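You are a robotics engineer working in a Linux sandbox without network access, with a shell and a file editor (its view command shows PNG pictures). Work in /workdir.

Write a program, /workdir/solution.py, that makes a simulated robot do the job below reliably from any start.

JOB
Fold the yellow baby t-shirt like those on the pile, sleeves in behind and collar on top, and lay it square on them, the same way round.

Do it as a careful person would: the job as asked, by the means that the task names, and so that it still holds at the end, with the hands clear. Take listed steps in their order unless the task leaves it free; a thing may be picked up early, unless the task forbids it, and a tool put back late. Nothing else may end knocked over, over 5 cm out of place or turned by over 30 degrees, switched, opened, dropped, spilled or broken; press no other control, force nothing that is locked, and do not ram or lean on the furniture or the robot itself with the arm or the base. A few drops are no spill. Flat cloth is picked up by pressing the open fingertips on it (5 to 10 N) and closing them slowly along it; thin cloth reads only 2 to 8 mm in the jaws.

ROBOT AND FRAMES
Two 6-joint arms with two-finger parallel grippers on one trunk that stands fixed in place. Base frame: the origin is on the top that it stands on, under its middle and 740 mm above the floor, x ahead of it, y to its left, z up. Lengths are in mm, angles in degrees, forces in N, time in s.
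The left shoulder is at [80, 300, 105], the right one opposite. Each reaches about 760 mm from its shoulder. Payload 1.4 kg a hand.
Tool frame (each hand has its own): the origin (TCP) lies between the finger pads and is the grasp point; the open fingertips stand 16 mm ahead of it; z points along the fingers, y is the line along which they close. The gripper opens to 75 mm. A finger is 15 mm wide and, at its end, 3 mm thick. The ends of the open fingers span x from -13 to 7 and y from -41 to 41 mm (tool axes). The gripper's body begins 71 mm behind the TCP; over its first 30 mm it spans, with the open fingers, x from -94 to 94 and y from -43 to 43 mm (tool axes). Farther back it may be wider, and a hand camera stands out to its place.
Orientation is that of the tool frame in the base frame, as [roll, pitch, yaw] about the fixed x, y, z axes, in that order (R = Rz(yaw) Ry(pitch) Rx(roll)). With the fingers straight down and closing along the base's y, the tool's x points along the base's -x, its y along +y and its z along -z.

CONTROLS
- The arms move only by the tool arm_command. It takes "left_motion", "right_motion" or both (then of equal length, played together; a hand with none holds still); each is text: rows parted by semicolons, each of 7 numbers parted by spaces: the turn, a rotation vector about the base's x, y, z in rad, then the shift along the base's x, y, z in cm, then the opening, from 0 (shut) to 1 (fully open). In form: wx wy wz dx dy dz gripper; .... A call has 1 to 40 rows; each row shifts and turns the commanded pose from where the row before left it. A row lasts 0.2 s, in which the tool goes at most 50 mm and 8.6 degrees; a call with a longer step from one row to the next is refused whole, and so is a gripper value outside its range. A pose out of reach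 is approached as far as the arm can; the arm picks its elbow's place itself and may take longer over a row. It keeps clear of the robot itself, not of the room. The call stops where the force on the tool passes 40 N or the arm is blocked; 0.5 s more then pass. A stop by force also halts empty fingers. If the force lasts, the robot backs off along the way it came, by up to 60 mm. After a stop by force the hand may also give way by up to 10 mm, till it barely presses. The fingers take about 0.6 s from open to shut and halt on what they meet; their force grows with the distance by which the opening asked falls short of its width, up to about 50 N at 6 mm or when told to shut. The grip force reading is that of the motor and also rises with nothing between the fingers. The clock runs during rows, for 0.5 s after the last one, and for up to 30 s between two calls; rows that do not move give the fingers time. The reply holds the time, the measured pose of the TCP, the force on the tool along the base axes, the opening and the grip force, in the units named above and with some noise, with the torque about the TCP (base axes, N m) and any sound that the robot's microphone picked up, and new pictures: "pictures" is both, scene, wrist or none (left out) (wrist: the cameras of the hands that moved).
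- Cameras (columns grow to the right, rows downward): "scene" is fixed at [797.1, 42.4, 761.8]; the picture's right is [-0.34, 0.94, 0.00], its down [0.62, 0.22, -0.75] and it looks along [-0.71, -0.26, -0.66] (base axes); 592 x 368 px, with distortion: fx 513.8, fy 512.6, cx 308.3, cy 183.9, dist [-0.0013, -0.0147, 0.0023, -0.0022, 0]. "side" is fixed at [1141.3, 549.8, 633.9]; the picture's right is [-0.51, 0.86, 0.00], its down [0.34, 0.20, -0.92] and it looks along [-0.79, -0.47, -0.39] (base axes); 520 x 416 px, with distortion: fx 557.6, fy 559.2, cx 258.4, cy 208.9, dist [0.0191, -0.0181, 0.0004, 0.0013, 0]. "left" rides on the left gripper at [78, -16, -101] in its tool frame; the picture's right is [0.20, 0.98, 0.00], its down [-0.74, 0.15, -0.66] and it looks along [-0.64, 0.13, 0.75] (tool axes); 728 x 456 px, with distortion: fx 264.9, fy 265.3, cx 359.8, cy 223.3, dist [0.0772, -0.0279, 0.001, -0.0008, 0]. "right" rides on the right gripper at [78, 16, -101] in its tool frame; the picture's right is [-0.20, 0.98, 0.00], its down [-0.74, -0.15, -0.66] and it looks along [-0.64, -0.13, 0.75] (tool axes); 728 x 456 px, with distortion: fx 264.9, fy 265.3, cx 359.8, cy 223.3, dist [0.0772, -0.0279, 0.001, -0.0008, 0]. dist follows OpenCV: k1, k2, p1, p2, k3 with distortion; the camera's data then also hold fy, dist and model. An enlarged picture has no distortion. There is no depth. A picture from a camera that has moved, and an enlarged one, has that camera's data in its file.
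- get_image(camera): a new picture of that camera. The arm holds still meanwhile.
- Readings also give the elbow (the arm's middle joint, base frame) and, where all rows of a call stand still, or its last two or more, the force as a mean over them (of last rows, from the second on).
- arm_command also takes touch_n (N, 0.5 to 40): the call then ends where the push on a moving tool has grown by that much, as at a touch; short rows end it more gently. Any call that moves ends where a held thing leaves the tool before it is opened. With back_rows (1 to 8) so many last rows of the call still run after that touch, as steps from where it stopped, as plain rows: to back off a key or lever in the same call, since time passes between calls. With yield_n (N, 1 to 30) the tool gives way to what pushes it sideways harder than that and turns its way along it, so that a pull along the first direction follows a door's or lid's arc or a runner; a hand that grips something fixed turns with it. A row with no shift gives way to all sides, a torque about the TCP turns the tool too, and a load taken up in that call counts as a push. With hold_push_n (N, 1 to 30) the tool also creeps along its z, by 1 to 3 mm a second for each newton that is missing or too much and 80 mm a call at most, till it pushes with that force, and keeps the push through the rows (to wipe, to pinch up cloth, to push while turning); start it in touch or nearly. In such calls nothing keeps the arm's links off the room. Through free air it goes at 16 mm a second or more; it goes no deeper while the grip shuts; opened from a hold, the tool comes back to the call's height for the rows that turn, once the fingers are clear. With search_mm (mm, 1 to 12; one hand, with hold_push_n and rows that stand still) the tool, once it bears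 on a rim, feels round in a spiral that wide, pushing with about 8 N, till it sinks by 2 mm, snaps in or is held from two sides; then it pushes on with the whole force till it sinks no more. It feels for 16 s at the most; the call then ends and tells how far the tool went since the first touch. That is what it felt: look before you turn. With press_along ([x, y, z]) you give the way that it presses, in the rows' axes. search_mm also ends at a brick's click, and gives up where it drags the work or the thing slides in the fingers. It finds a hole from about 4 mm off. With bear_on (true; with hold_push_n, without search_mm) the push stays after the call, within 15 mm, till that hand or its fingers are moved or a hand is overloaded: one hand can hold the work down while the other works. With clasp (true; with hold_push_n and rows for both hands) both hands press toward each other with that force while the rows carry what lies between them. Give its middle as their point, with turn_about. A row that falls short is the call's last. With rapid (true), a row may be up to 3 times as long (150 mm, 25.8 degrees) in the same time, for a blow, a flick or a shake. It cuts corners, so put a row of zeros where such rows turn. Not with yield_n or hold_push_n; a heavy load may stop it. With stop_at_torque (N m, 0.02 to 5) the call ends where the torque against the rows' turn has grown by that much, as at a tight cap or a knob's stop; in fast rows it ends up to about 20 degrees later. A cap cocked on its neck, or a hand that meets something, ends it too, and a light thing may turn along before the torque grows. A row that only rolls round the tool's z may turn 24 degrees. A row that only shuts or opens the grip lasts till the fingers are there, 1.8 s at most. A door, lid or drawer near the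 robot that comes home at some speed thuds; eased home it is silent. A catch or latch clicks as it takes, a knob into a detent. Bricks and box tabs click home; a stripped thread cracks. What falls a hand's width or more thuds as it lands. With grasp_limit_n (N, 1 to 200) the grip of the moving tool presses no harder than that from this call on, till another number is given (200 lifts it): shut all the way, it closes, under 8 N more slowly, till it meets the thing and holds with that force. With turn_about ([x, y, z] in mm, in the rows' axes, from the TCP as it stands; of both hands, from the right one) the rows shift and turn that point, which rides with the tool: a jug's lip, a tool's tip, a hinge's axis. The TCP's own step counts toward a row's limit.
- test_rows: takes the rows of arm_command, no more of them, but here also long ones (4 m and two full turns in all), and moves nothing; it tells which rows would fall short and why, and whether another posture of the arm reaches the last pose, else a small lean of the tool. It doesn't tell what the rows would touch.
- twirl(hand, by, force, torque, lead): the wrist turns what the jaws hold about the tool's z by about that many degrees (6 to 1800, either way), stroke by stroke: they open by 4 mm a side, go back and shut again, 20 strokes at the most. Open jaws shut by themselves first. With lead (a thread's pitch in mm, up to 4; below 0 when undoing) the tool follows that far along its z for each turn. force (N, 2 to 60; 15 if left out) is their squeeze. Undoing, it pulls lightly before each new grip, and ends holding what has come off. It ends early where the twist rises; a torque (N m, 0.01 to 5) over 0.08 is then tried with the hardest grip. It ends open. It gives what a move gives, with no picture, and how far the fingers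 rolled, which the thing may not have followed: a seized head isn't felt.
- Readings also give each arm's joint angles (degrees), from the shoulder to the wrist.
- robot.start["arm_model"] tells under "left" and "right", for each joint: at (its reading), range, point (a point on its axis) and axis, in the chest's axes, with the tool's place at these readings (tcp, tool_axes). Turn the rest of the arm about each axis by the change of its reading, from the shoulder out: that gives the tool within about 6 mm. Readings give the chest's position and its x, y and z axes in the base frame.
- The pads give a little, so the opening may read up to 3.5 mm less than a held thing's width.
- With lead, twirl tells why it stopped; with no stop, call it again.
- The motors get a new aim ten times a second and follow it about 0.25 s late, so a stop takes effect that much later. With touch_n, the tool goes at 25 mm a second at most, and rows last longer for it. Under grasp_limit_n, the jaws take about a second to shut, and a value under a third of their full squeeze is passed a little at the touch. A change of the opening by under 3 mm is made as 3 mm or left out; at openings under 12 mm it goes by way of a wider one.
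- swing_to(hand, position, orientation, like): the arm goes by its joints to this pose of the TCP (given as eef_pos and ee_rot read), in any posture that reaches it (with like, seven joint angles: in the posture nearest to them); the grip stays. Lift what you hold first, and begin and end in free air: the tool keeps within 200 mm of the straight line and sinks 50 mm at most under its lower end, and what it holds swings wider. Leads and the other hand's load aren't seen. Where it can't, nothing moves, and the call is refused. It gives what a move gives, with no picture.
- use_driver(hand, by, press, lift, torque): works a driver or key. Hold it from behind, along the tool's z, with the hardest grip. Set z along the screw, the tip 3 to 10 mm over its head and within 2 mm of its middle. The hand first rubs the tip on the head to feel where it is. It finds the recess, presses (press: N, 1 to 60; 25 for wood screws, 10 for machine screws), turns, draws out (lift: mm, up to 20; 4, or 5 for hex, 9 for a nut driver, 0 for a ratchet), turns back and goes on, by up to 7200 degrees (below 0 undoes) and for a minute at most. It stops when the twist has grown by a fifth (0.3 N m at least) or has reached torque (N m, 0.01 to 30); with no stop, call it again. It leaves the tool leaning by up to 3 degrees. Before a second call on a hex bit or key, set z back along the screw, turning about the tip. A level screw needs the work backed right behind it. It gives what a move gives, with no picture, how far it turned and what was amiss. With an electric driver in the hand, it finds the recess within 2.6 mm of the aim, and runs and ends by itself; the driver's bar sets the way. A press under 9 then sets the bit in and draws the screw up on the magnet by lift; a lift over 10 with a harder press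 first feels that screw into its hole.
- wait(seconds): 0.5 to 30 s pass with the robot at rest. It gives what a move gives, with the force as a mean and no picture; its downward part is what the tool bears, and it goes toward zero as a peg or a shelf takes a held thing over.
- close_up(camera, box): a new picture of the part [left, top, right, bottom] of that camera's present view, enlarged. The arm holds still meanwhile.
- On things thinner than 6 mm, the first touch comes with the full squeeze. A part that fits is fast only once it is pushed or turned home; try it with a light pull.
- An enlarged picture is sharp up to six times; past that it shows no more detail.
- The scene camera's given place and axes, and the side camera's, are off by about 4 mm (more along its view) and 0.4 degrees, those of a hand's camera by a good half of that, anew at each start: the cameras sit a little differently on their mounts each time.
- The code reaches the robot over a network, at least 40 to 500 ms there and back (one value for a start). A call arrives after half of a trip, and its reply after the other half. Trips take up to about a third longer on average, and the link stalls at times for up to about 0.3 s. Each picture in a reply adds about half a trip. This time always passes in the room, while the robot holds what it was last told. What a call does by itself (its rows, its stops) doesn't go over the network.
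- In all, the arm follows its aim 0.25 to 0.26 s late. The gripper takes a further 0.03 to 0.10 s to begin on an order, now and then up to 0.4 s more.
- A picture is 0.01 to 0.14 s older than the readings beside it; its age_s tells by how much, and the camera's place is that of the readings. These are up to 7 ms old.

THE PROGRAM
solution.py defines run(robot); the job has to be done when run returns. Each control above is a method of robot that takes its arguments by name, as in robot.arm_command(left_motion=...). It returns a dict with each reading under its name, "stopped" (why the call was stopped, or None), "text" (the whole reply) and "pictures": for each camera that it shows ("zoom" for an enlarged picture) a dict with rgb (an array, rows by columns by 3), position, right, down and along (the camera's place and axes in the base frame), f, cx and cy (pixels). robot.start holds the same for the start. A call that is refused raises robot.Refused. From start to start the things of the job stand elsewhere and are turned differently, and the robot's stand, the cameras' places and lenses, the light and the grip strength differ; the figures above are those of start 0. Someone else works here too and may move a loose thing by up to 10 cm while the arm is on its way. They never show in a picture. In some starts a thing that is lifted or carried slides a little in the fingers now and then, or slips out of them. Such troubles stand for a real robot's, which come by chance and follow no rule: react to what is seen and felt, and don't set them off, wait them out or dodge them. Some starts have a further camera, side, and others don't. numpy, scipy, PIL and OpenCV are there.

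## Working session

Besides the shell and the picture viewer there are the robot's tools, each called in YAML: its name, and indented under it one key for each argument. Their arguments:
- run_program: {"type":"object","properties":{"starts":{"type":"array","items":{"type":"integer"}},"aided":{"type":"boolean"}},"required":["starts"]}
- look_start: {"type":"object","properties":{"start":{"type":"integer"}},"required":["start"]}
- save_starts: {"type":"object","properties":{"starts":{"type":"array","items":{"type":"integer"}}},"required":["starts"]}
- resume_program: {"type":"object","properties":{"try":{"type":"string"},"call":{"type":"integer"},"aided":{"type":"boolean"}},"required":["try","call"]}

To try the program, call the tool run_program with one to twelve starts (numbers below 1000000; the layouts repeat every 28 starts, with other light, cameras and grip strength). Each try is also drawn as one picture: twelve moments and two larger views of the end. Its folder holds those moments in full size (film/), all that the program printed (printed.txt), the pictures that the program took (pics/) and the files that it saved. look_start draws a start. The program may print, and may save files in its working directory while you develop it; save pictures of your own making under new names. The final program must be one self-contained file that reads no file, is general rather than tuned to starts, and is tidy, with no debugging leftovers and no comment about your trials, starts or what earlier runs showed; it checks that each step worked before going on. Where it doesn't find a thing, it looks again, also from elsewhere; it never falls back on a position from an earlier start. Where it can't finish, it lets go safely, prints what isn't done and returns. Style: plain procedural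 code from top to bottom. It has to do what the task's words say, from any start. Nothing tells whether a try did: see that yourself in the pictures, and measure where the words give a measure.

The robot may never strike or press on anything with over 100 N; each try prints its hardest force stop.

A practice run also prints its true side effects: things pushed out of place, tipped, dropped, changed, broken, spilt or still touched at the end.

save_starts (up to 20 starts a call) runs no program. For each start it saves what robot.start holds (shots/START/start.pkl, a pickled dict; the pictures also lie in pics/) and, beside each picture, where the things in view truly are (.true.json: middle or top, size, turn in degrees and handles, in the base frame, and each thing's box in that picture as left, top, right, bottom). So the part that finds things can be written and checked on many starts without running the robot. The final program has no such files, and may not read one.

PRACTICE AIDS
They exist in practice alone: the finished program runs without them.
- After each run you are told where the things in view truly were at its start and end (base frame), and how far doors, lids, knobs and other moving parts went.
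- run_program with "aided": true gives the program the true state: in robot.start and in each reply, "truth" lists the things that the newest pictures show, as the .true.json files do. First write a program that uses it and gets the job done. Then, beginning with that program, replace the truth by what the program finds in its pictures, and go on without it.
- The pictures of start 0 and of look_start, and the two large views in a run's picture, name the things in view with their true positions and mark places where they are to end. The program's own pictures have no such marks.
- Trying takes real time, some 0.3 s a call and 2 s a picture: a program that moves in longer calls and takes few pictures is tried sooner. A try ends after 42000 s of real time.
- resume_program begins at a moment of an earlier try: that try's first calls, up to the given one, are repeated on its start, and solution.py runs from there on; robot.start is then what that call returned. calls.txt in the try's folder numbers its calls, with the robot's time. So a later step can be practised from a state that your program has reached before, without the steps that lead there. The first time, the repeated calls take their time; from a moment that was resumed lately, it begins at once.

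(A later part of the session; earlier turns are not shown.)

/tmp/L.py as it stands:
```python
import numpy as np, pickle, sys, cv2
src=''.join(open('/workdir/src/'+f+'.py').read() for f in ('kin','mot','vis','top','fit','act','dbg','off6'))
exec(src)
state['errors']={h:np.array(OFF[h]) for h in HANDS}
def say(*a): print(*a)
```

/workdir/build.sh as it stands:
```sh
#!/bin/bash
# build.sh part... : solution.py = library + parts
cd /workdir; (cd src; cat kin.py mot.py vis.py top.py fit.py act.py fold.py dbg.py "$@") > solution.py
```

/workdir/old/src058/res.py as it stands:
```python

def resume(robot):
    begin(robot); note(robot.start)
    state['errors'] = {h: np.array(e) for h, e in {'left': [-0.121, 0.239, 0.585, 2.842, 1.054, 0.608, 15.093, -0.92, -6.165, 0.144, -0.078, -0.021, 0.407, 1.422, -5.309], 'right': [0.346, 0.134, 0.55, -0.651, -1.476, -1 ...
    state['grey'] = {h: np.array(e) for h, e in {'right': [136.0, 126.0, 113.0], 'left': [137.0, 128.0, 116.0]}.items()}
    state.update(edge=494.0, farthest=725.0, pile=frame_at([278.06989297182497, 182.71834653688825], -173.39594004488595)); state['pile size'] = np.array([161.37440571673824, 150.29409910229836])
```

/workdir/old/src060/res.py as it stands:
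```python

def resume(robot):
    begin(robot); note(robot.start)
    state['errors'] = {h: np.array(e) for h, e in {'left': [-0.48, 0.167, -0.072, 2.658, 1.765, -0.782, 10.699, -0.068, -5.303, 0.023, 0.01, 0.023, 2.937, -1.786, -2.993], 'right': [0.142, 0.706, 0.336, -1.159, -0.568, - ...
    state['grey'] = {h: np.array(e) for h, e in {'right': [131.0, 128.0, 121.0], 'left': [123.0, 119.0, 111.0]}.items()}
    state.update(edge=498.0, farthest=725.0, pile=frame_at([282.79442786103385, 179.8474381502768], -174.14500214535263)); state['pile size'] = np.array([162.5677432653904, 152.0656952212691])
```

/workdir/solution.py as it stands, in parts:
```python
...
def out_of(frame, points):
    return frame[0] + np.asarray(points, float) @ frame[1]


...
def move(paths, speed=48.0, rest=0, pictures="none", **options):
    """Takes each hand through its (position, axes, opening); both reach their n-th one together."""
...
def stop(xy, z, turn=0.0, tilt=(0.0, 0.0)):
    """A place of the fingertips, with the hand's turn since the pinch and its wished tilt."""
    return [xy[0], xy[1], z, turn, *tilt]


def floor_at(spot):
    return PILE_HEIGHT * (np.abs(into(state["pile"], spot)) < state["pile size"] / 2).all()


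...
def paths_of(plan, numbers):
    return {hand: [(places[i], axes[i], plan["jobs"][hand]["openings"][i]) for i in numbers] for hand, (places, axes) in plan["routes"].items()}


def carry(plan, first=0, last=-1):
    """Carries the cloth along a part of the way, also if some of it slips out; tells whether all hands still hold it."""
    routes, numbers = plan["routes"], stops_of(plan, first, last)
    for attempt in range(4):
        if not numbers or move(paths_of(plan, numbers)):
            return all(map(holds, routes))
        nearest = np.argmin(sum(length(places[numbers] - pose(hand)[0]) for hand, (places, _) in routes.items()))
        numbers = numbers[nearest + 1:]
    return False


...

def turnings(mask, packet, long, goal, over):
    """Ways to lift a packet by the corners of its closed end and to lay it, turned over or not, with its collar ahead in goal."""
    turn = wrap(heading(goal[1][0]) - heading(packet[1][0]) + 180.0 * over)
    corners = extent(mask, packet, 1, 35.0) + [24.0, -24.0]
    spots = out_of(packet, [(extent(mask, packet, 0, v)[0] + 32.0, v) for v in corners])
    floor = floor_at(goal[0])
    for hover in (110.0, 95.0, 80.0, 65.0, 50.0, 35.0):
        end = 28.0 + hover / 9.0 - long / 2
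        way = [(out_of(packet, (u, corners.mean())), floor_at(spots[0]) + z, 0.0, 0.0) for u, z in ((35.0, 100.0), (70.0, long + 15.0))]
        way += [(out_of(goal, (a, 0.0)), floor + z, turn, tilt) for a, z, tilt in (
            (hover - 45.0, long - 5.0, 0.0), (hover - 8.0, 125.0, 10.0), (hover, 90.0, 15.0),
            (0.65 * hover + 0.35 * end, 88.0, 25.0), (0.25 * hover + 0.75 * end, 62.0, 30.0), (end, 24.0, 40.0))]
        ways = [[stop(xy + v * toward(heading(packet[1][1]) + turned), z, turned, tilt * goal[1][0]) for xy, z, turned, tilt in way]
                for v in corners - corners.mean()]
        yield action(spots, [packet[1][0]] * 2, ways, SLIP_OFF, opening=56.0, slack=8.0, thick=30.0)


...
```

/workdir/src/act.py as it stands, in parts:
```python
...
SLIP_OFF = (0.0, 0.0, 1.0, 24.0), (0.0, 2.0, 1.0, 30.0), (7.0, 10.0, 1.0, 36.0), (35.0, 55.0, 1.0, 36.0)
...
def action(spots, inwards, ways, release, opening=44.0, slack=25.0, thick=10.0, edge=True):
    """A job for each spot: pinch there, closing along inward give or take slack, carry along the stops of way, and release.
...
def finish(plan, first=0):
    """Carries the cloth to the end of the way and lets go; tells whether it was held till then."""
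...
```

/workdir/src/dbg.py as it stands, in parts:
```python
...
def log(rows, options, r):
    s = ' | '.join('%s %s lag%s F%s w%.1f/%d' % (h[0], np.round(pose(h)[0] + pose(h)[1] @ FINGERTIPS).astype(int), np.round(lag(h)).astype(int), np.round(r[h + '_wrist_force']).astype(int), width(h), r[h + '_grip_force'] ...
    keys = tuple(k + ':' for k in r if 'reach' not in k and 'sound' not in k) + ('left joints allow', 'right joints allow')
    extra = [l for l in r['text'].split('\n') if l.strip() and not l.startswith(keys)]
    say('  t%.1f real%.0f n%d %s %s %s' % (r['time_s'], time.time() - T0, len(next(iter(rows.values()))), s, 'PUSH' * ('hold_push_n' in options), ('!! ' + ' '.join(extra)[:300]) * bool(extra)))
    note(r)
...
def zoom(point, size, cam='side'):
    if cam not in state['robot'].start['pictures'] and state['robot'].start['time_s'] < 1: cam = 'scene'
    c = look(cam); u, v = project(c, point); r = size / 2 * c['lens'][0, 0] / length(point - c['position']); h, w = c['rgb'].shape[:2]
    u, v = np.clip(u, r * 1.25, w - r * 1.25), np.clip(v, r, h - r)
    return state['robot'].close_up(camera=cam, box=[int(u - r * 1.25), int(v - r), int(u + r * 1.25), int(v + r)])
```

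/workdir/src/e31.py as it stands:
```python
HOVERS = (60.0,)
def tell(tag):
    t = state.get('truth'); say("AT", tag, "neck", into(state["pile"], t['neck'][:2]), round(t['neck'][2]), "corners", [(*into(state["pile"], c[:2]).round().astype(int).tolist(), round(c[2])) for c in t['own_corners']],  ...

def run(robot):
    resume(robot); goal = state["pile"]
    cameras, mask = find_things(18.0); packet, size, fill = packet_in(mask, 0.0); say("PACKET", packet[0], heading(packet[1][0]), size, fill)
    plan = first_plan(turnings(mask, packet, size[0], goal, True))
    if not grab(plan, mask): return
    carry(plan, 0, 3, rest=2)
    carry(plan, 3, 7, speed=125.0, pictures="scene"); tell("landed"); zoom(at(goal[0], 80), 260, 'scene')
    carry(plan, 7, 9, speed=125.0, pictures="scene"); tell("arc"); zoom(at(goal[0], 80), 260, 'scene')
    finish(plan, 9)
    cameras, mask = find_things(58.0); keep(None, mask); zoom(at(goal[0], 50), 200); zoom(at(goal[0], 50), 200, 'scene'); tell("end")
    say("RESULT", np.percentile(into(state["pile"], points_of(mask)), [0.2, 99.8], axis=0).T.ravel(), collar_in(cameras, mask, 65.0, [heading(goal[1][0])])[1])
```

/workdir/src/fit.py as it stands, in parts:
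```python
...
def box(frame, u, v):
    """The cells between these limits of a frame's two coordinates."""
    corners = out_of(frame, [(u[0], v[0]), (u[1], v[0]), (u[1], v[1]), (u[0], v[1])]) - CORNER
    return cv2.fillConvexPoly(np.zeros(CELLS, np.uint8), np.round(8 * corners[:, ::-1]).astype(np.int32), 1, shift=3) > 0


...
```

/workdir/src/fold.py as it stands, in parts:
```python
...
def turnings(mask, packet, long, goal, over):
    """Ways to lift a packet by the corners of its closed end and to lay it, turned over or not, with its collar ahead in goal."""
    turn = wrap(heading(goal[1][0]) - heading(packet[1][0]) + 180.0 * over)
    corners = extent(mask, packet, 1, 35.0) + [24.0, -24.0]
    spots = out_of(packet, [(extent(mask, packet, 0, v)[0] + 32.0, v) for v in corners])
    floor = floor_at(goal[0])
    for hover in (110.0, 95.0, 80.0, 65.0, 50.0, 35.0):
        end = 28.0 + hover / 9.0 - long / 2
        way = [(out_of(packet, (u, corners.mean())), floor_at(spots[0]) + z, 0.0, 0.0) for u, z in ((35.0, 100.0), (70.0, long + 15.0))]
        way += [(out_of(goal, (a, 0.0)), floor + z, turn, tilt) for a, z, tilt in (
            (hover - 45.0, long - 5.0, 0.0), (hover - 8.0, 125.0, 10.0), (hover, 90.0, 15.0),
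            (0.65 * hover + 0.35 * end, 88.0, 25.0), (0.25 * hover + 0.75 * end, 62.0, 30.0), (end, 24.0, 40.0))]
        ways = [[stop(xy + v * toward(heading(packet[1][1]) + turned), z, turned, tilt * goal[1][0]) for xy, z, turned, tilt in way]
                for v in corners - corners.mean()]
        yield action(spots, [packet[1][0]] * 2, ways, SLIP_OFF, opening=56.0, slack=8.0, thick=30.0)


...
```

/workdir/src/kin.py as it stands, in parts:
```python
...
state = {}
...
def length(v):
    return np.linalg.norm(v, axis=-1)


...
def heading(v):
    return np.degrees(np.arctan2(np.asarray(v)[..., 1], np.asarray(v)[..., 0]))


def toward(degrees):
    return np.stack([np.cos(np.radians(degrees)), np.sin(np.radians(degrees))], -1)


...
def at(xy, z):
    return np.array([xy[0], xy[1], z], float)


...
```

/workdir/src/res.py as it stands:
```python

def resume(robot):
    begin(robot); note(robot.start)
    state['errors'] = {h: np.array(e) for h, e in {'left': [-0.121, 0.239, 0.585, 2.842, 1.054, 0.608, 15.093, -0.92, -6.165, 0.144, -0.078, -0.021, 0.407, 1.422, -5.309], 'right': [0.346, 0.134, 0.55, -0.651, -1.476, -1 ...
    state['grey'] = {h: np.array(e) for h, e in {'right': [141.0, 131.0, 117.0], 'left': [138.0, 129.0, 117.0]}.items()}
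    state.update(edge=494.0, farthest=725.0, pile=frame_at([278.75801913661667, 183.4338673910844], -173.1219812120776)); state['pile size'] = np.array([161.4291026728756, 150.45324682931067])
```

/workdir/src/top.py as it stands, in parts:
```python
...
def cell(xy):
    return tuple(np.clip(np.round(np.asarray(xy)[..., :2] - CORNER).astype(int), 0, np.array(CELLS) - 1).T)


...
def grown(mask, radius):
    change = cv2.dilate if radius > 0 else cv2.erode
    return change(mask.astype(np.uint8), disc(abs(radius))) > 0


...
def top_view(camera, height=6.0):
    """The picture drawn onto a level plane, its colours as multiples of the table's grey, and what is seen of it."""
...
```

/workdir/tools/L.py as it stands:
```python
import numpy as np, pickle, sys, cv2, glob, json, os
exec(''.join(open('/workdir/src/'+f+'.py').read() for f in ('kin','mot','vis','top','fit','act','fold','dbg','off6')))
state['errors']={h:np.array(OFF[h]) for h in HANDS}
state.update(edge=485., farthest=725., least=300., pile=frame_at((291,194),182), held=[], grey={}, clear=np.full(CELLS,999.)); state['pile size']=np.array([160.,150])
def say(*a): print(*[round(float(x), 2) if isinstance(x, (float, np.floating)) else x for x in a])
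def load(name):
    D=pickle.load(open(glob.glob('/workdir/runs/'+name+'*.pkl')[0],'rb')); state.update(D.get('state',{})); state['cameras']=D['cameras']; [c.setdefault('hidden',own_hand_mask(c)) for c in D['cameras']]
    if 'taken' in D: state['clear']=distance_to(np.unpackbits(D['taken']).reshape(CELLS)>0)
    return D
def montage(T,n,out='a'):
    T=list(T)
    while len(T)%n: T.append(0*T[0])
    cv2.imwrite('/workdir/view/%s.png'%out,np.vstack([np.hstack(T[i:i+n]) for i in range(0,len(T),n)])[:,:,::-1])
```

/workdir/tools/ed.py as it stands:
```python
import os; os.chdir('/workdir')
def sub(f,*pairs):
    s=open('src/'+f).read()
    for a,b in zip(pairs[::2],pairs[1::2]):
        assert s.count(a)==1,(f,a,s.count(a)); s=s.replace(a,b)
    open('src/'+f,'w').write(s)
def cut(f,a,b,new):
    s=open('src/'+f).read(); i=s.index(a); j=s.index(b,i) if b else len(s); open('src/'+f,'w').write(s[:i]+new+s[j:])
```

resume_program:
  try: "057_start1"
  call: 85
  aided: true

```text
start 1: the program crashed; ended at 312 s after 6 calls; force stops 0; side effects: wr tee is still touched; picture: runs/063_start1/film.png
truly, at the start (base frame, mm): baby t-shirt middle [275.0, -188.0, 28.0], its own corners (two of the hem, then the upper outer ends) [[289.0, -161.0, 1.0], [252.0, -150.0, 1.0], [228.0, -229.0, 1.0], [308.0, -94.0, 24.0]], the middle of its top edge [350.0, -219.0, 8.0], 25% lying open; folded baby t-shirt middle [275.0, 183.0, 30.0], turned 97.0 degrees; folded baby t-shirt middle [278.0, 181.0, 10.0], turned 94.0 degrees
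truly, at the end (base frame, mm): baby t-shirt middle [378.0, -51.0, 13.0], its own corners (two of the hem, then the upper outer ends) [[442.0, -83.0, 6.0], [421.0, -4.0, 37.0], [365.0, -21.0, 14.0], [404.0, -109.0, 24.0]], the middle of its top edge [477.0, -55.0, 2.0], 27% lying open; folded baby t-shirt middle [278.0, 181.0, 10.0], turned 94.0 degrees; folded baby t-shirt middle [275.0, 183.0, 30.0], turned 97.0 degrees
Traceback (most recent call last):
  File "solution.py", line 1401, in run
    carry(plan, 0, 3, rest=2)
    ~~~~~^^^^^^^^^^^^^^^^^^^^
TypeError: carry() got an unexpected keyword argument 'rest'
```

```bash
cd /workdir; cat > tools/lab2.sh <<'E'
#!/bin/bash
cd /workdir; r=$(ls runs | tail -1)
grep '^AT\|^RESULT\|!!' runs/$r/log.txt | cut -c1-200
python3 - runs/$r <<'P'
exec(open('/workdir/tools/L.py').read())
d=sys.argv[1]; T=[cv2.resize(cv2.imread(f)[:,:,::-1],None,fx=380/cv2.imread(f).shape[0],fy=380/cv2.imread(f).shape[0]) for f in sorted(glob.glob(d+'/pics/*zoom.png'))]
T=[t[:,(t.shape[1]-470)//2:][:,:470] for t in T]
D=load(sorted(glob.glob(d+'/top*end.pkl'))[-1][5:-4]); c=min(D['cameras'],key=lambda c:length(c['position'][:2]-state['pile'][0]))
im=np.clip(top_view(c,65)[0]*140,0,255).astype(np.uint8); pb=box(state['pile'],(-85,85),(-79,79)); im[pb&~grown(pb,-1)]=(0,0,255); q=cell(state['pile'][0])
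T.append(cv2.resize(im[q[0]-119:q[0]+119,q[1]-147:q[1]+147][::-1,::-1],(470,380),interpolation=cv2.INTER_CUBIC)); montage(T,3)
P
E
chmod +x tools/lab2.sh; tools/lab2.sh
```

```text
Traceback (most recent call last):
  File "<stdin>", line 4, in <module>
IndexError: list index out of range
```

View /workdir/view/a.png

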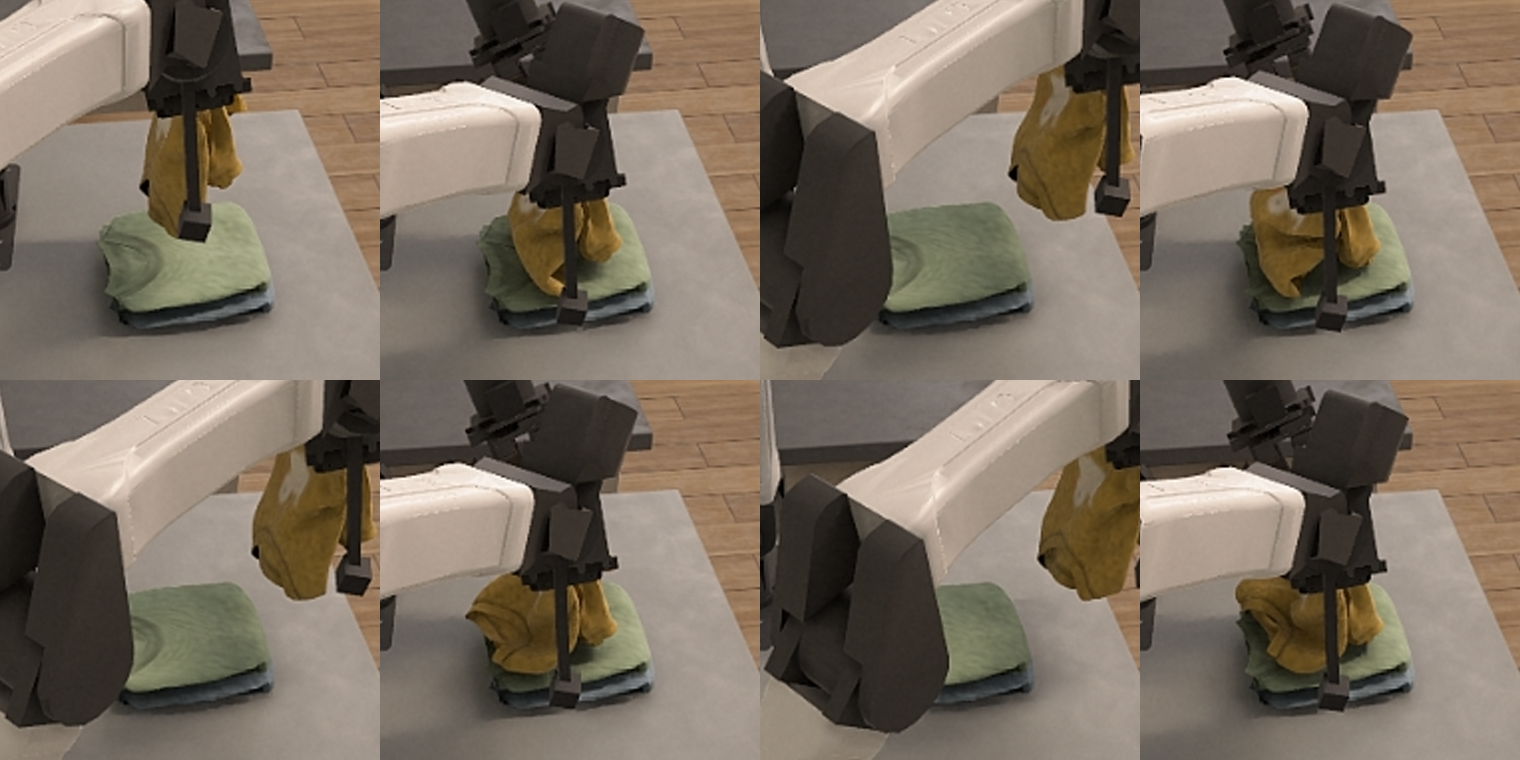

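```bash
cd /workdir && sed -i "s/'src\/'+f/'src\/'+f.replace('.py','')+'.py'/g" tools/ed.py && python3 - <<'E'
exec(open('/workdir/tools/ed.py').read())
sub('act','/ 110.0','/ 124.0',
'def carry(plan, first=0, last=-1):','def carry(plan, first=0, last=-1, **options):',
'if not numbers or move(paths_of(plan, numbers)):','if not numbers or move(paths_of(plan, numbers), **options):')
cut('fold','    floor = floor_at(goal[0])\n    for hover','        ways = [[stop(xy + v * toward','''    floor, end = floor_at(goal[0]), 36.0 - long / 2
    for hover in (160.0, 130.0) * (not floor) + HOVERS:
        way = [(out_of(packet, (u, corners.mean())), floor_at(spots[0]) + z, 0.0, 0.0) for u, z in ((35.0, 100.0), (60.0, long + 20.0))]
        way += [(out_of(goal, (a, 0.0)), floor + z, turn, tilt) for a, z, tilt in (
            (hover - 165.0, long + 20.0, 0.0), (hover - 45.0, long + 20.0, 1.0), (hover - 27.0, long - 20.0, 1.0), (hover, 112.0, 10.0),
            (hover + 5.0, 90.0, 15.0), (0.65 * hover + 0.35 * end, 88.0, 25.0), (0.25 * hover + 0.75 * end, 62.0, 30.0), (end, 24.0, 40.0))]
''')
sub('fold','def turnings(','HOVERS = (90.0, 75.0, 60.0, 45.0, 30.0)\n\n\ndef turnings(')
E
sed -i 's/speed=125.0/speed=140.0/' src/e31.py; ./build.sh res.py e31.py; grep -c "options" solution.py; python3 -c "import solution"
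```

```text
15
```

resume_program:
  try: "057_start1"
  call: 85
  aided: true

```text
start 1: the program ran to its end; ended at 340 s after 21 calls; force stops 0; side effects: none; picture: runs/064_start1/film.png
truly, at the start (base frame, mm): baby t-shirt middle [275.0, -188.0, 28.0], its own corners (two of the hem, then the upper outer ends) [[289.0, -161.0, 1.0], [252.0, -150.0, 1.0], [228.0, -229.0, 1.0], [308.0, -94.0, 24.0]], the middle of its top edge [350.0, -219.0, 8.0], 25% lying open; folded baby t-shirt middle [275.0, 183.0, 30.0], turned 97.0 degrees; folded baby t-shirt middle [278.0, 181.0, 10.0], turned 94.0 degrees
truly, at the end (base frame, mm): baby t-shirt middle [300.0, 186.0, 58.0], its own corners (two of the hem, then the upper outer ends) [[268.0, 161.0, 46.0], [275.0, 257.0, 42.0], [293.0, 222.0, 59.0], [290.0, 139.0, 48.0]], the middle of its top edge [198.0, 157.0, 42.0], 31% lying open; folded baby t-shirt middle [275.0, 183.0, 30.0], turned 97.0 degrees
```

```bash
cd /workdir; tools/lab2.sh
```

```text
AT landed neck [85. 18.] 42 corners [(20, 24, 44), (0, -75, 42), (30, -37, 84), (15, 48, 65)] 162.0
AT arc neck [85. 17.] 42 corners [(14, 22, 45), (-3, -74, 42), (-16, -39, 62), (-6, 45, 48)] 137.0
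AT end neck [83. 17.] 42 corners [(13, 21, 46), (-4, -74, 42), (-18, -37, 59), (-6, 45, 48)] 93.0
RESULT [-100.   90.  -83.   90.] 1.03
```

View /workdir/view/a.png

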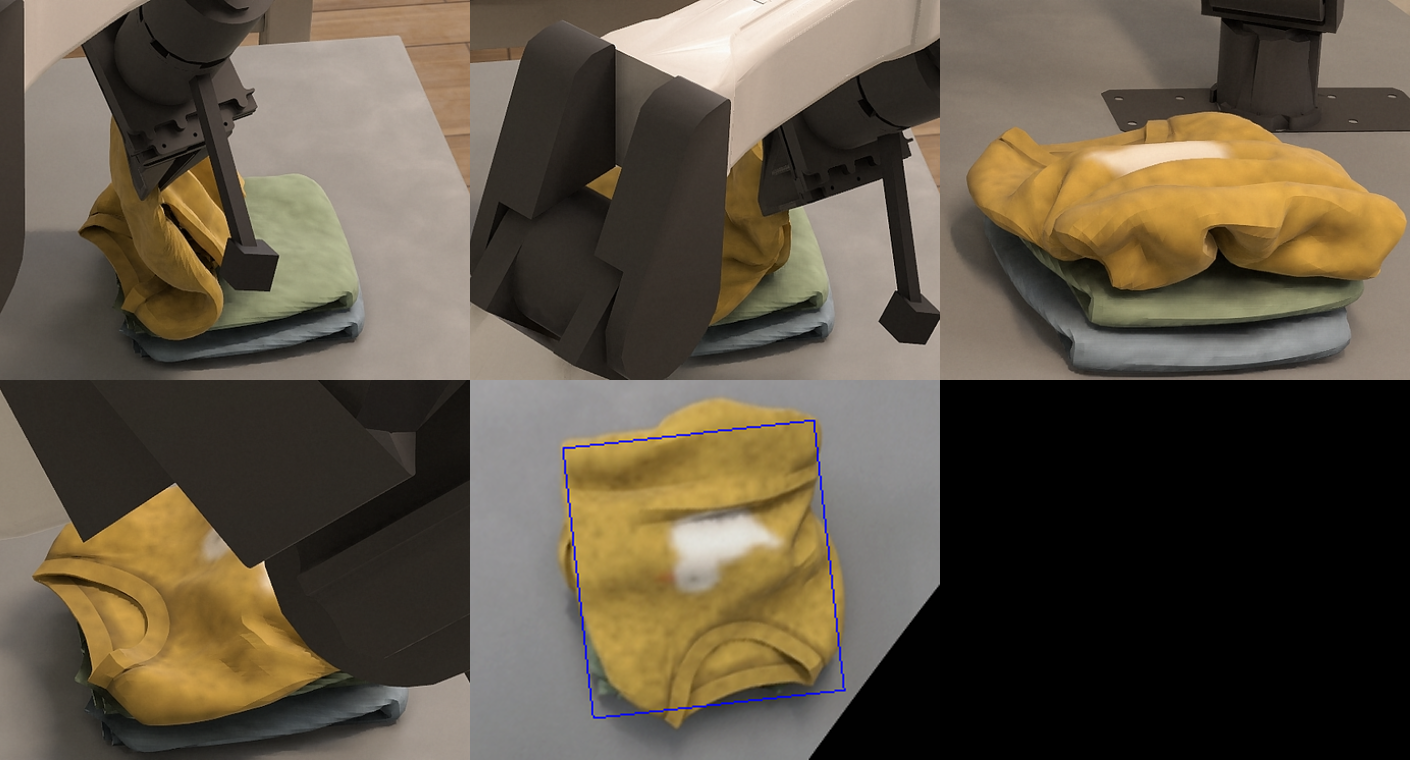

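```bash
cd /workdir && python3 - <<'E'
exec(open('/workdir/tools/ed.py').read())
cut('fold','            (hover - 165.0, long + 20.0, 0.0)','        yield action(spots, [packet[1][0]] * 2, ways, SLIP_OFF','''            (hover - 160.0, long + 20.0, 0.0), (hover - 40.0, long + 20.0, 1.0), (hover - 22.0, long - 20.0, 1.0), (hover, 120.0, 10.0),
            (hover + 12.0, 92.0, 15.0), (0.65 * hover + 0.35 * end, 88.0, 25.0), (0.2 * hover + 0.8 * end, 62.0, 30.0), (end, 24.0, 40.0))]
        ways = [[stop(xy + v * toward(heading(packet[1][1]) + turned), z, turned, tilt * goal[1][0]) for xy, z, turned, tilt in way]
                for v in corners - corners.mean() + [-4.0, 4.0]]
''')
sub('e31','goal = state["pile"]\n','goal = state["pile"]; goal = (out_of(goal, (-11.0, 0.0)), goal[1])\n','''    carry(plan, 3, 7, speed=140.0, pictures="scene"); tell("landed"); zoom(at(goal[0], 80), 260, 'scene')
    carry(plan, 7, 9, speed=140.0, pictures="scene"); tell("arc"); zoom(at(goal[0], 80), 260, 'scene')
    finish(plan, 9)''','''    carry(plan, 3, 6, speed=140.0, pictures="scene"); tell("landed"); zoom(at(goal[0], 80), 260)
    carry(plan, 6, 7, pictures="scene"); tell("down"); zoom(at(goal[0], 80), 260)
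    carry(plan, 7, 10, pictures="scene"); tell("arc"); zoom(at(goal[0], 60), 220)
    finish(plan, 10)''',"zoom(at(goal[0], 50), 200, 'scene'); ","")
E
./build.sh res.py e31.py; python3 -c "import solution"
```

```text
(no output)
```

resume_program:
  try: "057_start1"
  call: 85
  aided: true

```text
start 1: the program ran to its end; ended at 340 s after 21 calls; force stops 0; side effects: none; picture: runs/065_start1/film.png
truly, at the start (base frame, mm): baby t-shirt middle [275.0, -188.0, 28.0], its own corners (two of the hem, then the upper outer ends) [[289.0, -161.0, 1.0], [252.0, -150.0, 1.0], [228.0, -229.0, 1.0], [308.0, -94.0, 24.0]], the middle of its top edge [350.0, -219.0, 8.0], 25% lying open; folded baby t-shirt middle [275.0, 183.0, 30.0], turned 97.0 degrees; folded baby t-shirt middle [278.0, 181.0, 10.0], turned 94.0 degrees
truly, at the end (base frame, mm): baby t-shirt middle [319.0, 187.0, 54.0], its own corners (two of the hem, then the upper outer ends) [[275.0, 159.0, 49.0], [283.0, 249.0, 42.0], [309.0, 228.0, 59.0], [299.0, 132.0, 49.0]], the middle of its top edge [219.0, 155.0, 42.0], 33% lying open
```

```bash
cd /workdir; tools/lab2.sh
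```

```text
AT landed neck [67. 25.] 43 corners [(27, 29, 60), (-1, -64, 61), (28, -39, 108), (18, 57, 85)] 193.0
AT down neck [67. 25.] 42 corners [(18, 26, 44), (-5, -71, 46), (26, -40, 87), (13, 53, 71)] 163.0
AT arc neck [63. 20.] 42 corners [(7, 24, 49), (-11, -65, 42), (-35, -43, 58), (-13, 53, 49)] 104.0
AT end neck [63. 21.] 42 corners [(7, 24, 49), (-11, -65, 42), (-35, -41, 59), (-14, 53, 49)] 80.0
RESULT [-116.   74.  -82.   94.] 1.11
```

View /workdir/view/a.png

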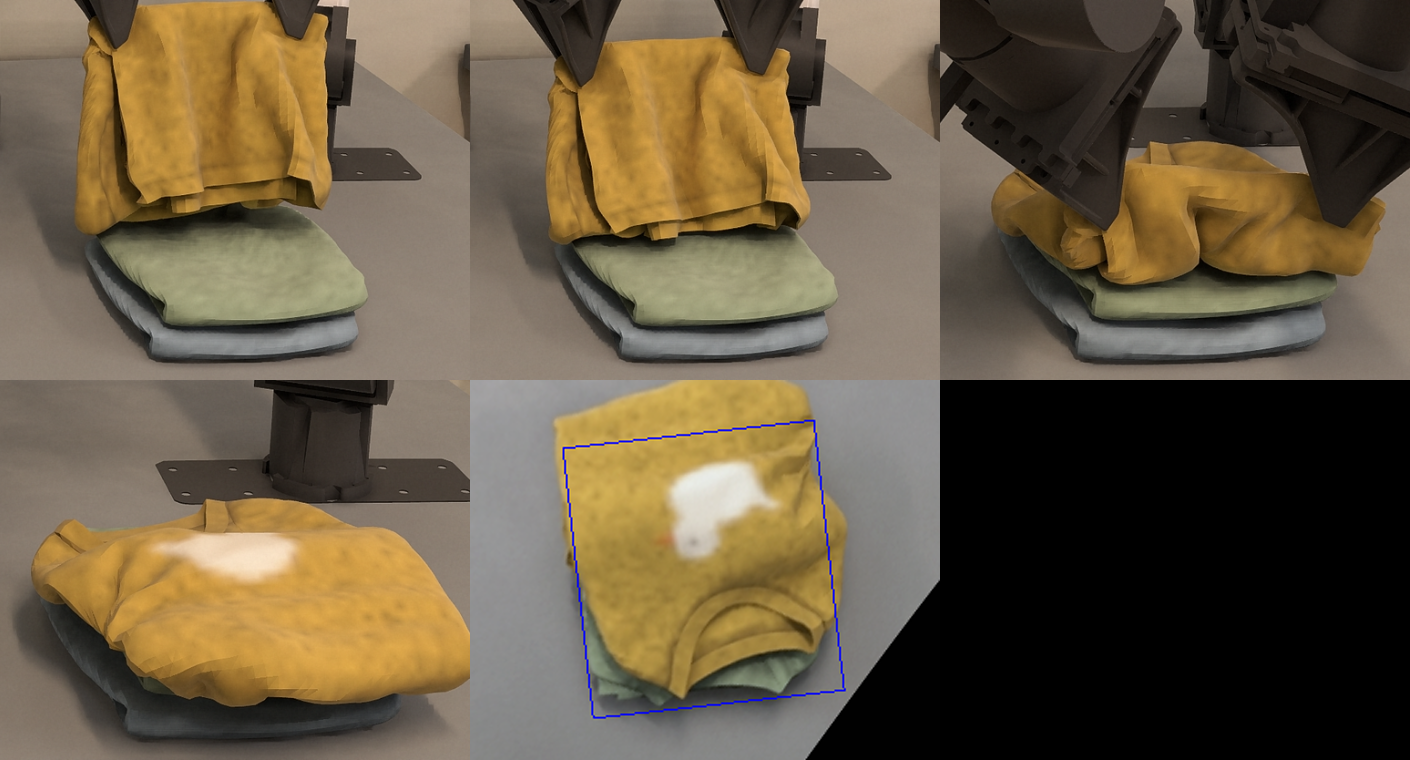

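```bash
cd /workdir && cat > /tmp/g.py <<'E'
exec(open('/workdir/tools/L.py').read())
print(sorted(os.path.basename(f) for f in glob.glob('/workdir/runs/061_start54/top*.pkl')))
E
python3 /tmp/g.py; grep -v WHY runs/061_start54/log.txt | grep -v '^  t[0-9]' | sed -n '75,110p' | cut -c1-170; grep -c 'SIDE 1.0 None' runs/061_start54/log.txt; grep -B3 -A3 'SIDE 1.0 \[' runs/061_start54/log.txt | tail -8 | cut -c1-200
```

```text
['top01_spread.pkl', 'top02_spread.pkl', 'top03_lay_by_hem.pkl', 'top04_lay_by_hem.pkl', 'top05_slide.pkl', 'top06_fold_side.pkl', 'top07_slide.pkl', 'top08_fold_side.pkl', 'top09_fold.pkl', 'top10_stack.pkl', 'top11_end.pkl', 'top12_spread.pkl', 'top13_spread.pkl', 'top14_spread.pkl', 'top15_spread.pkl', 'top16_lay_by_hem.pkl', 'top17_fold_side.pkl', 'top18_slide.pkl', 'top19_fold_side.pkl', 'top20_fold.pkl']
  gone [3 3] 121 121
  span 191
  held True
  pile [326. 164.] -177.62 [160. 153.]
SPREAD [(array([325.,  70.]), 72)] 0 True 430.0
KEPT top14_spread t 370.7 area 29896 cost 16 [[[321, 8, 2], [303, 19, 12], [324, 62, 5], [205, -187, 5]], [237, -116, 2], 57]
  gone [6 3] 110 113
  held True
  pile [331. 161.] -179.67 [162. 151.]
SPREAD [(array([ 415., -376.]), 57), (array([312.,  16.]), 66)] 405 True 430.0
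KEPT top15_spread t 399.1 area 40415 cost 80 [[[298, -372, 6], [212, -217, 3], [309, 10, 16], [400, -373, 14]], [290, -200, 16], 35]
  gone [-3 -3] 205 205
  span 393
  held True
  pile [331. 162.] -178.85 [162. 151.]
HEM [ 415. -118.] -172 up direct 204
KEPT top16_lay_by_hem t 427.4 area 78377 cost 67 [[[430, -248, 2], [409, 10, 9], [182, 58, 15], [182, -336, 5]], [129, -137, 5], 32]
  gone [3 0] 428 428
  span 209
  held True
  pile [332. 161.] -179.58 [162. 152.]
  flat? [ 161. -127.] 4 widths [246. 235. 242. 237.] short [-10. -12. -20. -12.  -9.] sleeves [184. 192.]
SIDE 1.0 None
  pile [333. 163.] -178.25 [162. 152.]
  edges [ 162. -127.] 5.0 [125. 114. 121. 118. 116. 179. 129.] [121. 121. 120. 118. 157. 186. 158.]
SIDE 1.0 None
  pile [331. 163.] -178.74 [162. 151.]
  edges [ 161. -127.] 4.5 [125. 114. 121. 119. 118. 181. 130.] [122. 120. 120. 117. 153. 184. 158.]
SIDE 1.0 None
  pile [332. 165.] -178.37 [162. 151.]
  edges [ 164. -127.] 4.2 [124. 113. 121. 119. 118. 181. 127.] [121. 120. 120. 117. 117. 185. 163.]
SIDE 1.0 [('right', 'body'), ('left', 'sleeve')]
KEPT top17_fold_side t 9298.9 area 84939 cost 44 [[[175, -249, 11], [166, -3, 17], [401, 73, 9], [437, -296, 7]], [501, -97, 2], 23]
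  gone [-3  3] 356 356
  held [91. 91. 89. 85.] [1, 1, 1, 1]
  held [83. 81. 79. 76.] [1, 1, 1, 1]
3
--
  t9298.9 real17583 n18 l [373  14 431] lag[-1 -1 -2] F[-3  2 -4] w0.0/36 | r [ 364 -161  387] lag[ 2  2 -2] F[-1 -1  1] w0.0/37  
  pile [332. 165.] -178.37 [162. 151.]
  edges [ 164. -127.] 4.2 [124. 113. 121. 119. 118. 181. 127.] [121. 120. 120. 117. 117. 185. 163.]
SIDE 1.0 [('right', 'body'), ('left', 'sleeve')]
KEPT top17_fold_side t 9298.9 area 84939 cost 44 [[[175, -249, 11], [166, -3, 17], [401, 73, 9], [437, -296, 7]], [501, -97, 2], 23]
  t9307.3 real17593 n26 l [394  62  76] lag[ 2 -1  1] F[ 0 -1  1] w29.9/0 | r [186  -3  79] lag[ 4  0 -2] F[ 0 -1  0] w29.9/0  
  gone [-3  3] 356 356
```

```bash
cd /workdir && grep -h '!!' runs/061_start{28,32,39,42}/log.txt | cut -c1-420 | head -30; grep -h calibrated runs/061*/log.txt | cut -c1-150
```

```text
  t198.5 real1158 n3 l [314 -34 359] lag[0 0 0] F[-2  3 -3] w44.5/0 | r [ 319 -234  372] lag[0 0 0] F[1 0 1] w44.0/0  !! left hand out of reach, approached as far as the arm can: row 3 (row 3: joint 4 at its end (1 is at the shoulder); short by 24.0 mm and 0.0 degrees) right hand out of reach, approached as far as the arm can: row 3 (row 3: joint 4 at its end (1 is at the shoulder); short by 13.0 mm and 0.0 degrees)
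  t345.4 real1793 n2 l [224  36  29] lag[0 0 0] F[0 0 2] w44.2/0 | r [401  83  31] lag[0 0 0] F[-2 -4 -1] w43.8/0  !! right hand out of reach, approached as far as the arm can: row 2 (row 2: the arm would meet the other arm; short by 4.0 mm and 1.0 degrees)
  t346.6 real1794 n3 l [226  32  29] lag[0 0 0] F[ 0  0 -2] w44.2/0 | r [401  80  59] lag[0 0 0] F[-3 -5 -2] w43.8/0  !! left hand out of reach, approached as far as the arm can: row 3 (row 3: the arm would meet the other arm; short by 29.0 mm and 0.0 degrees) right hand out of reach, approached as far as the arm can: row 3 (row 3: the arm would meet the other arm; short by 4.0 mm and 0.0 degrees)
  t347.4 real1795 n1 l [226  31  29] lag[0 0 0] F[ 0  1 -2] w44.2/0 | r [390  59  21] lag[0 0 0] F[2 4 1] w43.8/0  !! left hand out of reach, approached as far as the arm can: row 1 (row 1: the arm would meet the other arm; short by 6.0 mm and 0.0 degrees)
  t348.5 real1796 n3 l [226  30  30] lag[0 0 0] F[ 0  1 -2] w44.2/0 | r [398  69  48] lag[0 0 0] F[-3 -4 -1] w43.8/0  !! left hand out of reach, approached as far as the arm can: row 3 (row 3: the arm would meet the other arm; short by 26.0 mm and 0.0 degrees) right hand out of reach, approached as far as the arm can: row 3 (row 3: the arm would meet the other arm; short by 10.0 mm and 0.0 degrees)
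  t349.3 real1797 n1 l [225  33  30] lag[0 0 0] F[ 1 -3  0] w44.2/0 | r [396  66  48] lag[0 0 0] F[-4 -5 -2] w43.8/0  !! right hand out of reach, approached as far as the arm can: row 1 (row 1: the arm would meet the other arm; short by 25.0 mm and 1.0 degrees)
  t350.6 real1799 n3 l [225  34  34] lag[0 0 0] F[ 0 -1 -1] w44.2/0 | r [397  68  63] lag[0 0 0] F[-4 -6 -2] w43.8/0  !! left hand out of reach, approached as far as the arm can: row 3 (row 3: the arm would meet the other arm; short by 27.0 mm and 0.0 degrees) right hand out of reach, approached as far as the arm can: row 3 (row 3: the arm would meet the other arm; short by 16.0 mm and 0.0 degrees)
  t351.6 real1800 n3 l [225  34  34] lag[0 0 0] F[ 0 -1 -1] w44.2/0 | r [397  67  64] lag[0 0 0] F[1 1 1] w43.8/0  !! right hand out of reach, approached as far as the arm can: row 3 (row 3: joint 4 at its end (1 is at the shoulder); short by 18.0 mm and 0.0 degrees)
  t118.2 real756 n14 l [309 302 369] lag[0 0 0] F[ 0  1 -2] w0.0/46 | r [ 286 -531  412] lag[0 0 0] F[ 1 -1  0] w0.0/44  !! right hand out of reach, approached as far as the arm can: row 12 (row 12: joint 4 at its end (1 is at the shoulder); short by 52.0 mm and 14.0 degrees)
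  t149.4 real916 n12 l [314 309 360] lag[0 0 0] F[ 0 -2 -1] w0.0/45 | r [ 337 -490  383] lag[0 0 0] F[-1  0 -3] w0.0/42  !! right hand out of reach, approached as far as the arm can: row 9 (row 9: joint 4 at its end (1 is at the shoulder); short by 53.0 mm and 10.0 degrees)
  t298.2 real1698 n18 l [318 285 379] lag[0 0 0] F[ 0  0 -2] w0.0/37 | r [ 241 -549  439] lag[0 0 0] F[-2  0 -2] w0.0/45  !! right hand out of reach, approached as far as the arm can: row 1 (row 1: joint 4 at its end (1 is at the shoulder); short by 22.0 mm and 13.0 degrees)
  t470.7 real2523 n13 l [310 300 371] lag[0 0 0] F[ 0 -1  2] w0.0/45 | r [ 270 -537  422] lag[0 0 0] F[ 1 -1  3] w0.0/46  !! right hand out of reach, approached as far as the arm can: row 11 (row 11: joint 4 at its end (1 is at the shoulder); short by 33.0 mm and 8.0 degrees)
  t506.9 real2671 n13 l [326 252 318] lag[0 0 0] F[ 0  0 -2] w0.0/40 | r [ 281 -500  339] lag[0 0 0] F[-1  0 -2] w0.0/44  !! right hand out of reach, approached as far as the arm can: row 9 (row 9: joint 4 at its end (1 is at the shoulder); short by 31.0 mm and 6.0 degrees)
  t172.4 real995 n16 r [ 187 -274   23] lag[0 0 0] F[ 2 -1  0] w40.3/0 | l [188 114  21] lag[0 0 0] F[ 0  1 -1] w39.6/0  !! right hand out of reach, approached as far as the arm can: row 6 (row 6: the arm would meet the robot's body; short by 3.0 mm and 8.0 degrees)
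  t83.5 real473 n16 r [ 189 -284   42] lag[0 0 0] F[ 1 -3  1] w56.2/0 | l [181  99  24] lag[0 0 0] F[ 2  1 -2] w56.2/0  !! right hand out of reach, approached as far as the arm can: row 6 (row 6: the arm would meet the robot's body; short by 2.0 mm and 8.0 degrees)
calibrated left 12 0.33 1.8 [0.15, 0.32, 0.35, -2.55, -0.71, 1.98, -7.99, -0.76, -1.11, -0.1, -0.09, 0.02, -1.16, -0.51, -3.14]
calibrated right 13 0.5 3.36 [0.38, 0.66, 0.51, 4.21, -0.55, 2.08, 20.39, -3.96, -6.22, -0.07, 0.17, -0.0, -0.07, 0.37, -6.16]
calibrated left 13 0.41 2.43 [-0.24, 0.26, 0.54, 2.85, 1.14, 0.79, 14.59, -0.55, -6.26, 0.01, -0.09, -0.01, -1.97, 0.99, -5.2]
calibrated right 12 0.28 1.24 [0.3, 0.12, 0.81, -0.88, -1.45, -1.86, 0.16, 3.14, -1.74, -0.12, -0.07, -0.03, -3.16, 0.68, -3.71]
calibrated left 12 0.25 2.49 [-0.12, 0.16, 0.04, 0.88, 1.3, 1.37, 4.34, -2.78, -5.12, 0.31, -0.19, -0.01, -1.24, 0.93, -0.61]
calibrated right 11 1.32 17.8 [0.88, -0.01, 12.39, -10.35, 0.45, 3.72, 16.29, -9.75, 33.91, -0.25, 1.42, -0.06, 7.48, 7.21, -25.95]
calibrated left 9 0.42 1.35 [0.31, 0.75, 0.63, -2.81, -0.18, 3.4, -6.67, -0.92, 0.33, -0.1, 0.3, -0.01, 0.38, 1.39, -1.77]
calibrated right 12 0.34 2.78 [-0.11, 0.6, 0.54, -1.13, 0.39, -2.28, -0.42, 1.13, -1.93, -0.1, -0.07, -0.05, 1.39, 2.68, -8.34]
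calibrated left 5 0.16 1.04 [0.16, -0.17, -0.02, -1.02, -0.32, -4.17, -6.11, 0.82, -0.68, 0.1, -0.11, 0.03, -1.85, -2.32, -1.67]
calibrated right 12 0.27 2.0 [0.24, 0.1, 0.32, 1.04, -1.36, -4.77, 6.1, 3.75, -2.55, -0.07, 0.12, 0.02, 0.79, -1.72, -3.71]
calibrated left 11 0.29 1.63 [0.03, 0.13, 0.77, -2.44, 0.04, -0.61, -6.08, 1.4, -0.74, 0.19, -0.36, -0.04, 2.83, 1.75, -4.88]
calibrated right 10 0.44 2.96 [0.2, 0.92, 1.14, -5.1, -0.58, 0.56, -14.83, -0.74, 2.24, -0.15, -0.1, 0.02, 3.27, -0.51, -8.89]
calibrated left 13 0.54 2.78 [0.02, 0.5, 0.88, 2.16, -0.34, -1.28, 13.58, 2.32, -4.93, 0.08, -0.19, -0.06, 0.26, 2.54, -3.18]
calibrated right 12 0.33 1.59 [0.01, 0.56, 0.59, 1.48, -0.3, 0.52, 9.37, -1.53, -4.69, -0.18, 0.0, -0.01, -0.63, 0.55, -4.78]
calibrated left 4 0.16 1.06 [0.04, -0.43, -0.16, -3.49, 0.69, 0.05, -15.97, -1.05, -0.62, -0.05, -0.07, 0.04, -0.55, -2.01, -1.16]
calibrated right 9 0.66 1.67 [-0.55, 1.54, 0.48, -5.66, 0.88, 4.84, -21.2, -4.73, 3.57, -0.36, -0.33, 0.05, 1.33, -1.09, -4.14]
calibrated left 11 0.44 2.08 [-0.18, 0.68, 1.21, -2.17, 0.4, -4.96, -1.67, 2.83, -1.99, 0.16, -0.37, -0.02, 2.41, -0.1, -4.56]
calibrated right 11 0.29 2.37 [0.75, -0.06, 0.33, -2.17, -3.25, -1.91, -7.46, 5.22, -0.4, 0.22, 0.25, 0.01, -3.72, -1.36, -3.24]
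calibrated left 9 0.46 2.97 [-0.74, 0.54, 0.46, 3.15, 3.01, 2.28, 16.38, -4.51, -5.04, 0.18, 0.06, -0.01, 0.52, 0.88, -5.09]
calibrated right 12 0.31 1.89 [0.26, 0.33, 0.29, 0.09, -0.72, 2.14, 2.53, -0.59, -3.62, 0.02, -0.14, -0.03, -2.67, 1.72, -5.43]
calibrated left 13 0.41 2.45 [-0.57, -0.03, 0.04, 2.69, 1.82, -0.54, 11.25, -0.85, -5.42, 0.01, 0.12, -0.03, -2.06, 1.37, 1.03]
calibrated right 11 0.3 2.21 [0.15, 0.85, 0.11, -0.99, -0.6, -0.9, -2.33, 0.98, -2.3, 0.02, 0.06, 0.02, 1.9, -1.2, -6.64]
calibrated left 13 0.48 2.12 [-0.09, 0.63, 0.26, 5.01, 1.0, -2.41, 22.7, 0.24, -8.12, 0.23, -0.15, -0.04, -0.64, 1.47, -3.99]
calibrated right 13 0.56 3.6 [0.25, -0.25, 0.28, 2.94, -1.39, -0.34, 13.44, 2.55, -6.03, -0.38, 0.13, -0.01, 1.89, 0.61, -7.72]
```

```bash
cd /workdir && ls runs/061_start32/pics | head -30 | tr '\n' ' '; cat runs/061_start32/pics/001_right.json; ls tools
```

```text
000_left.json 000_left.png 000_right.json 000_right.png 000_scene.json 000_scene.png 000_side.json 000_side.png 001_left.json 001_left.png 001_right.json 001_right.png 002_left.json 002_left.png 002_right.json 002_right.png 003_left.json 003_left.png 003_right.json 003_right.png 005_left.json 005_left.png 005_right.json 005_right.png 006_left.json 006_left.png 006_right.json 006_right.png 007_left.json 007_left.png {"position": [269.4, -234.3, 278.5], "right": [0.9718, -0.1006, 0.2132], "down": [-0.1476, -0.9649, 0.2174], "along": [0.1839, -0.2427, -0.9526], "f": 264.9, "cx": 359.8, "cy": 223.3, "fy": 265.3, "dist": [0.0772, -0.0279, 0.001, -0.0008, 0], "model": "radial", "age_s": 0.018}L.py
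b.py
cal.py
cam.py
cat2.py
ed.py
errors.json
ev.py
feas.py
ff.py
fitcol.py
fv.py
grip.py
hh.py
hov.py
hv.py
lab.sh
lab2.sh
last.sh
lg.sh
m0.py
m1.py
manh.py
mkres.py
mock.py
mont.py
piles.json
rv.py
sf.py
sum.sh
sv.py
var.py
```

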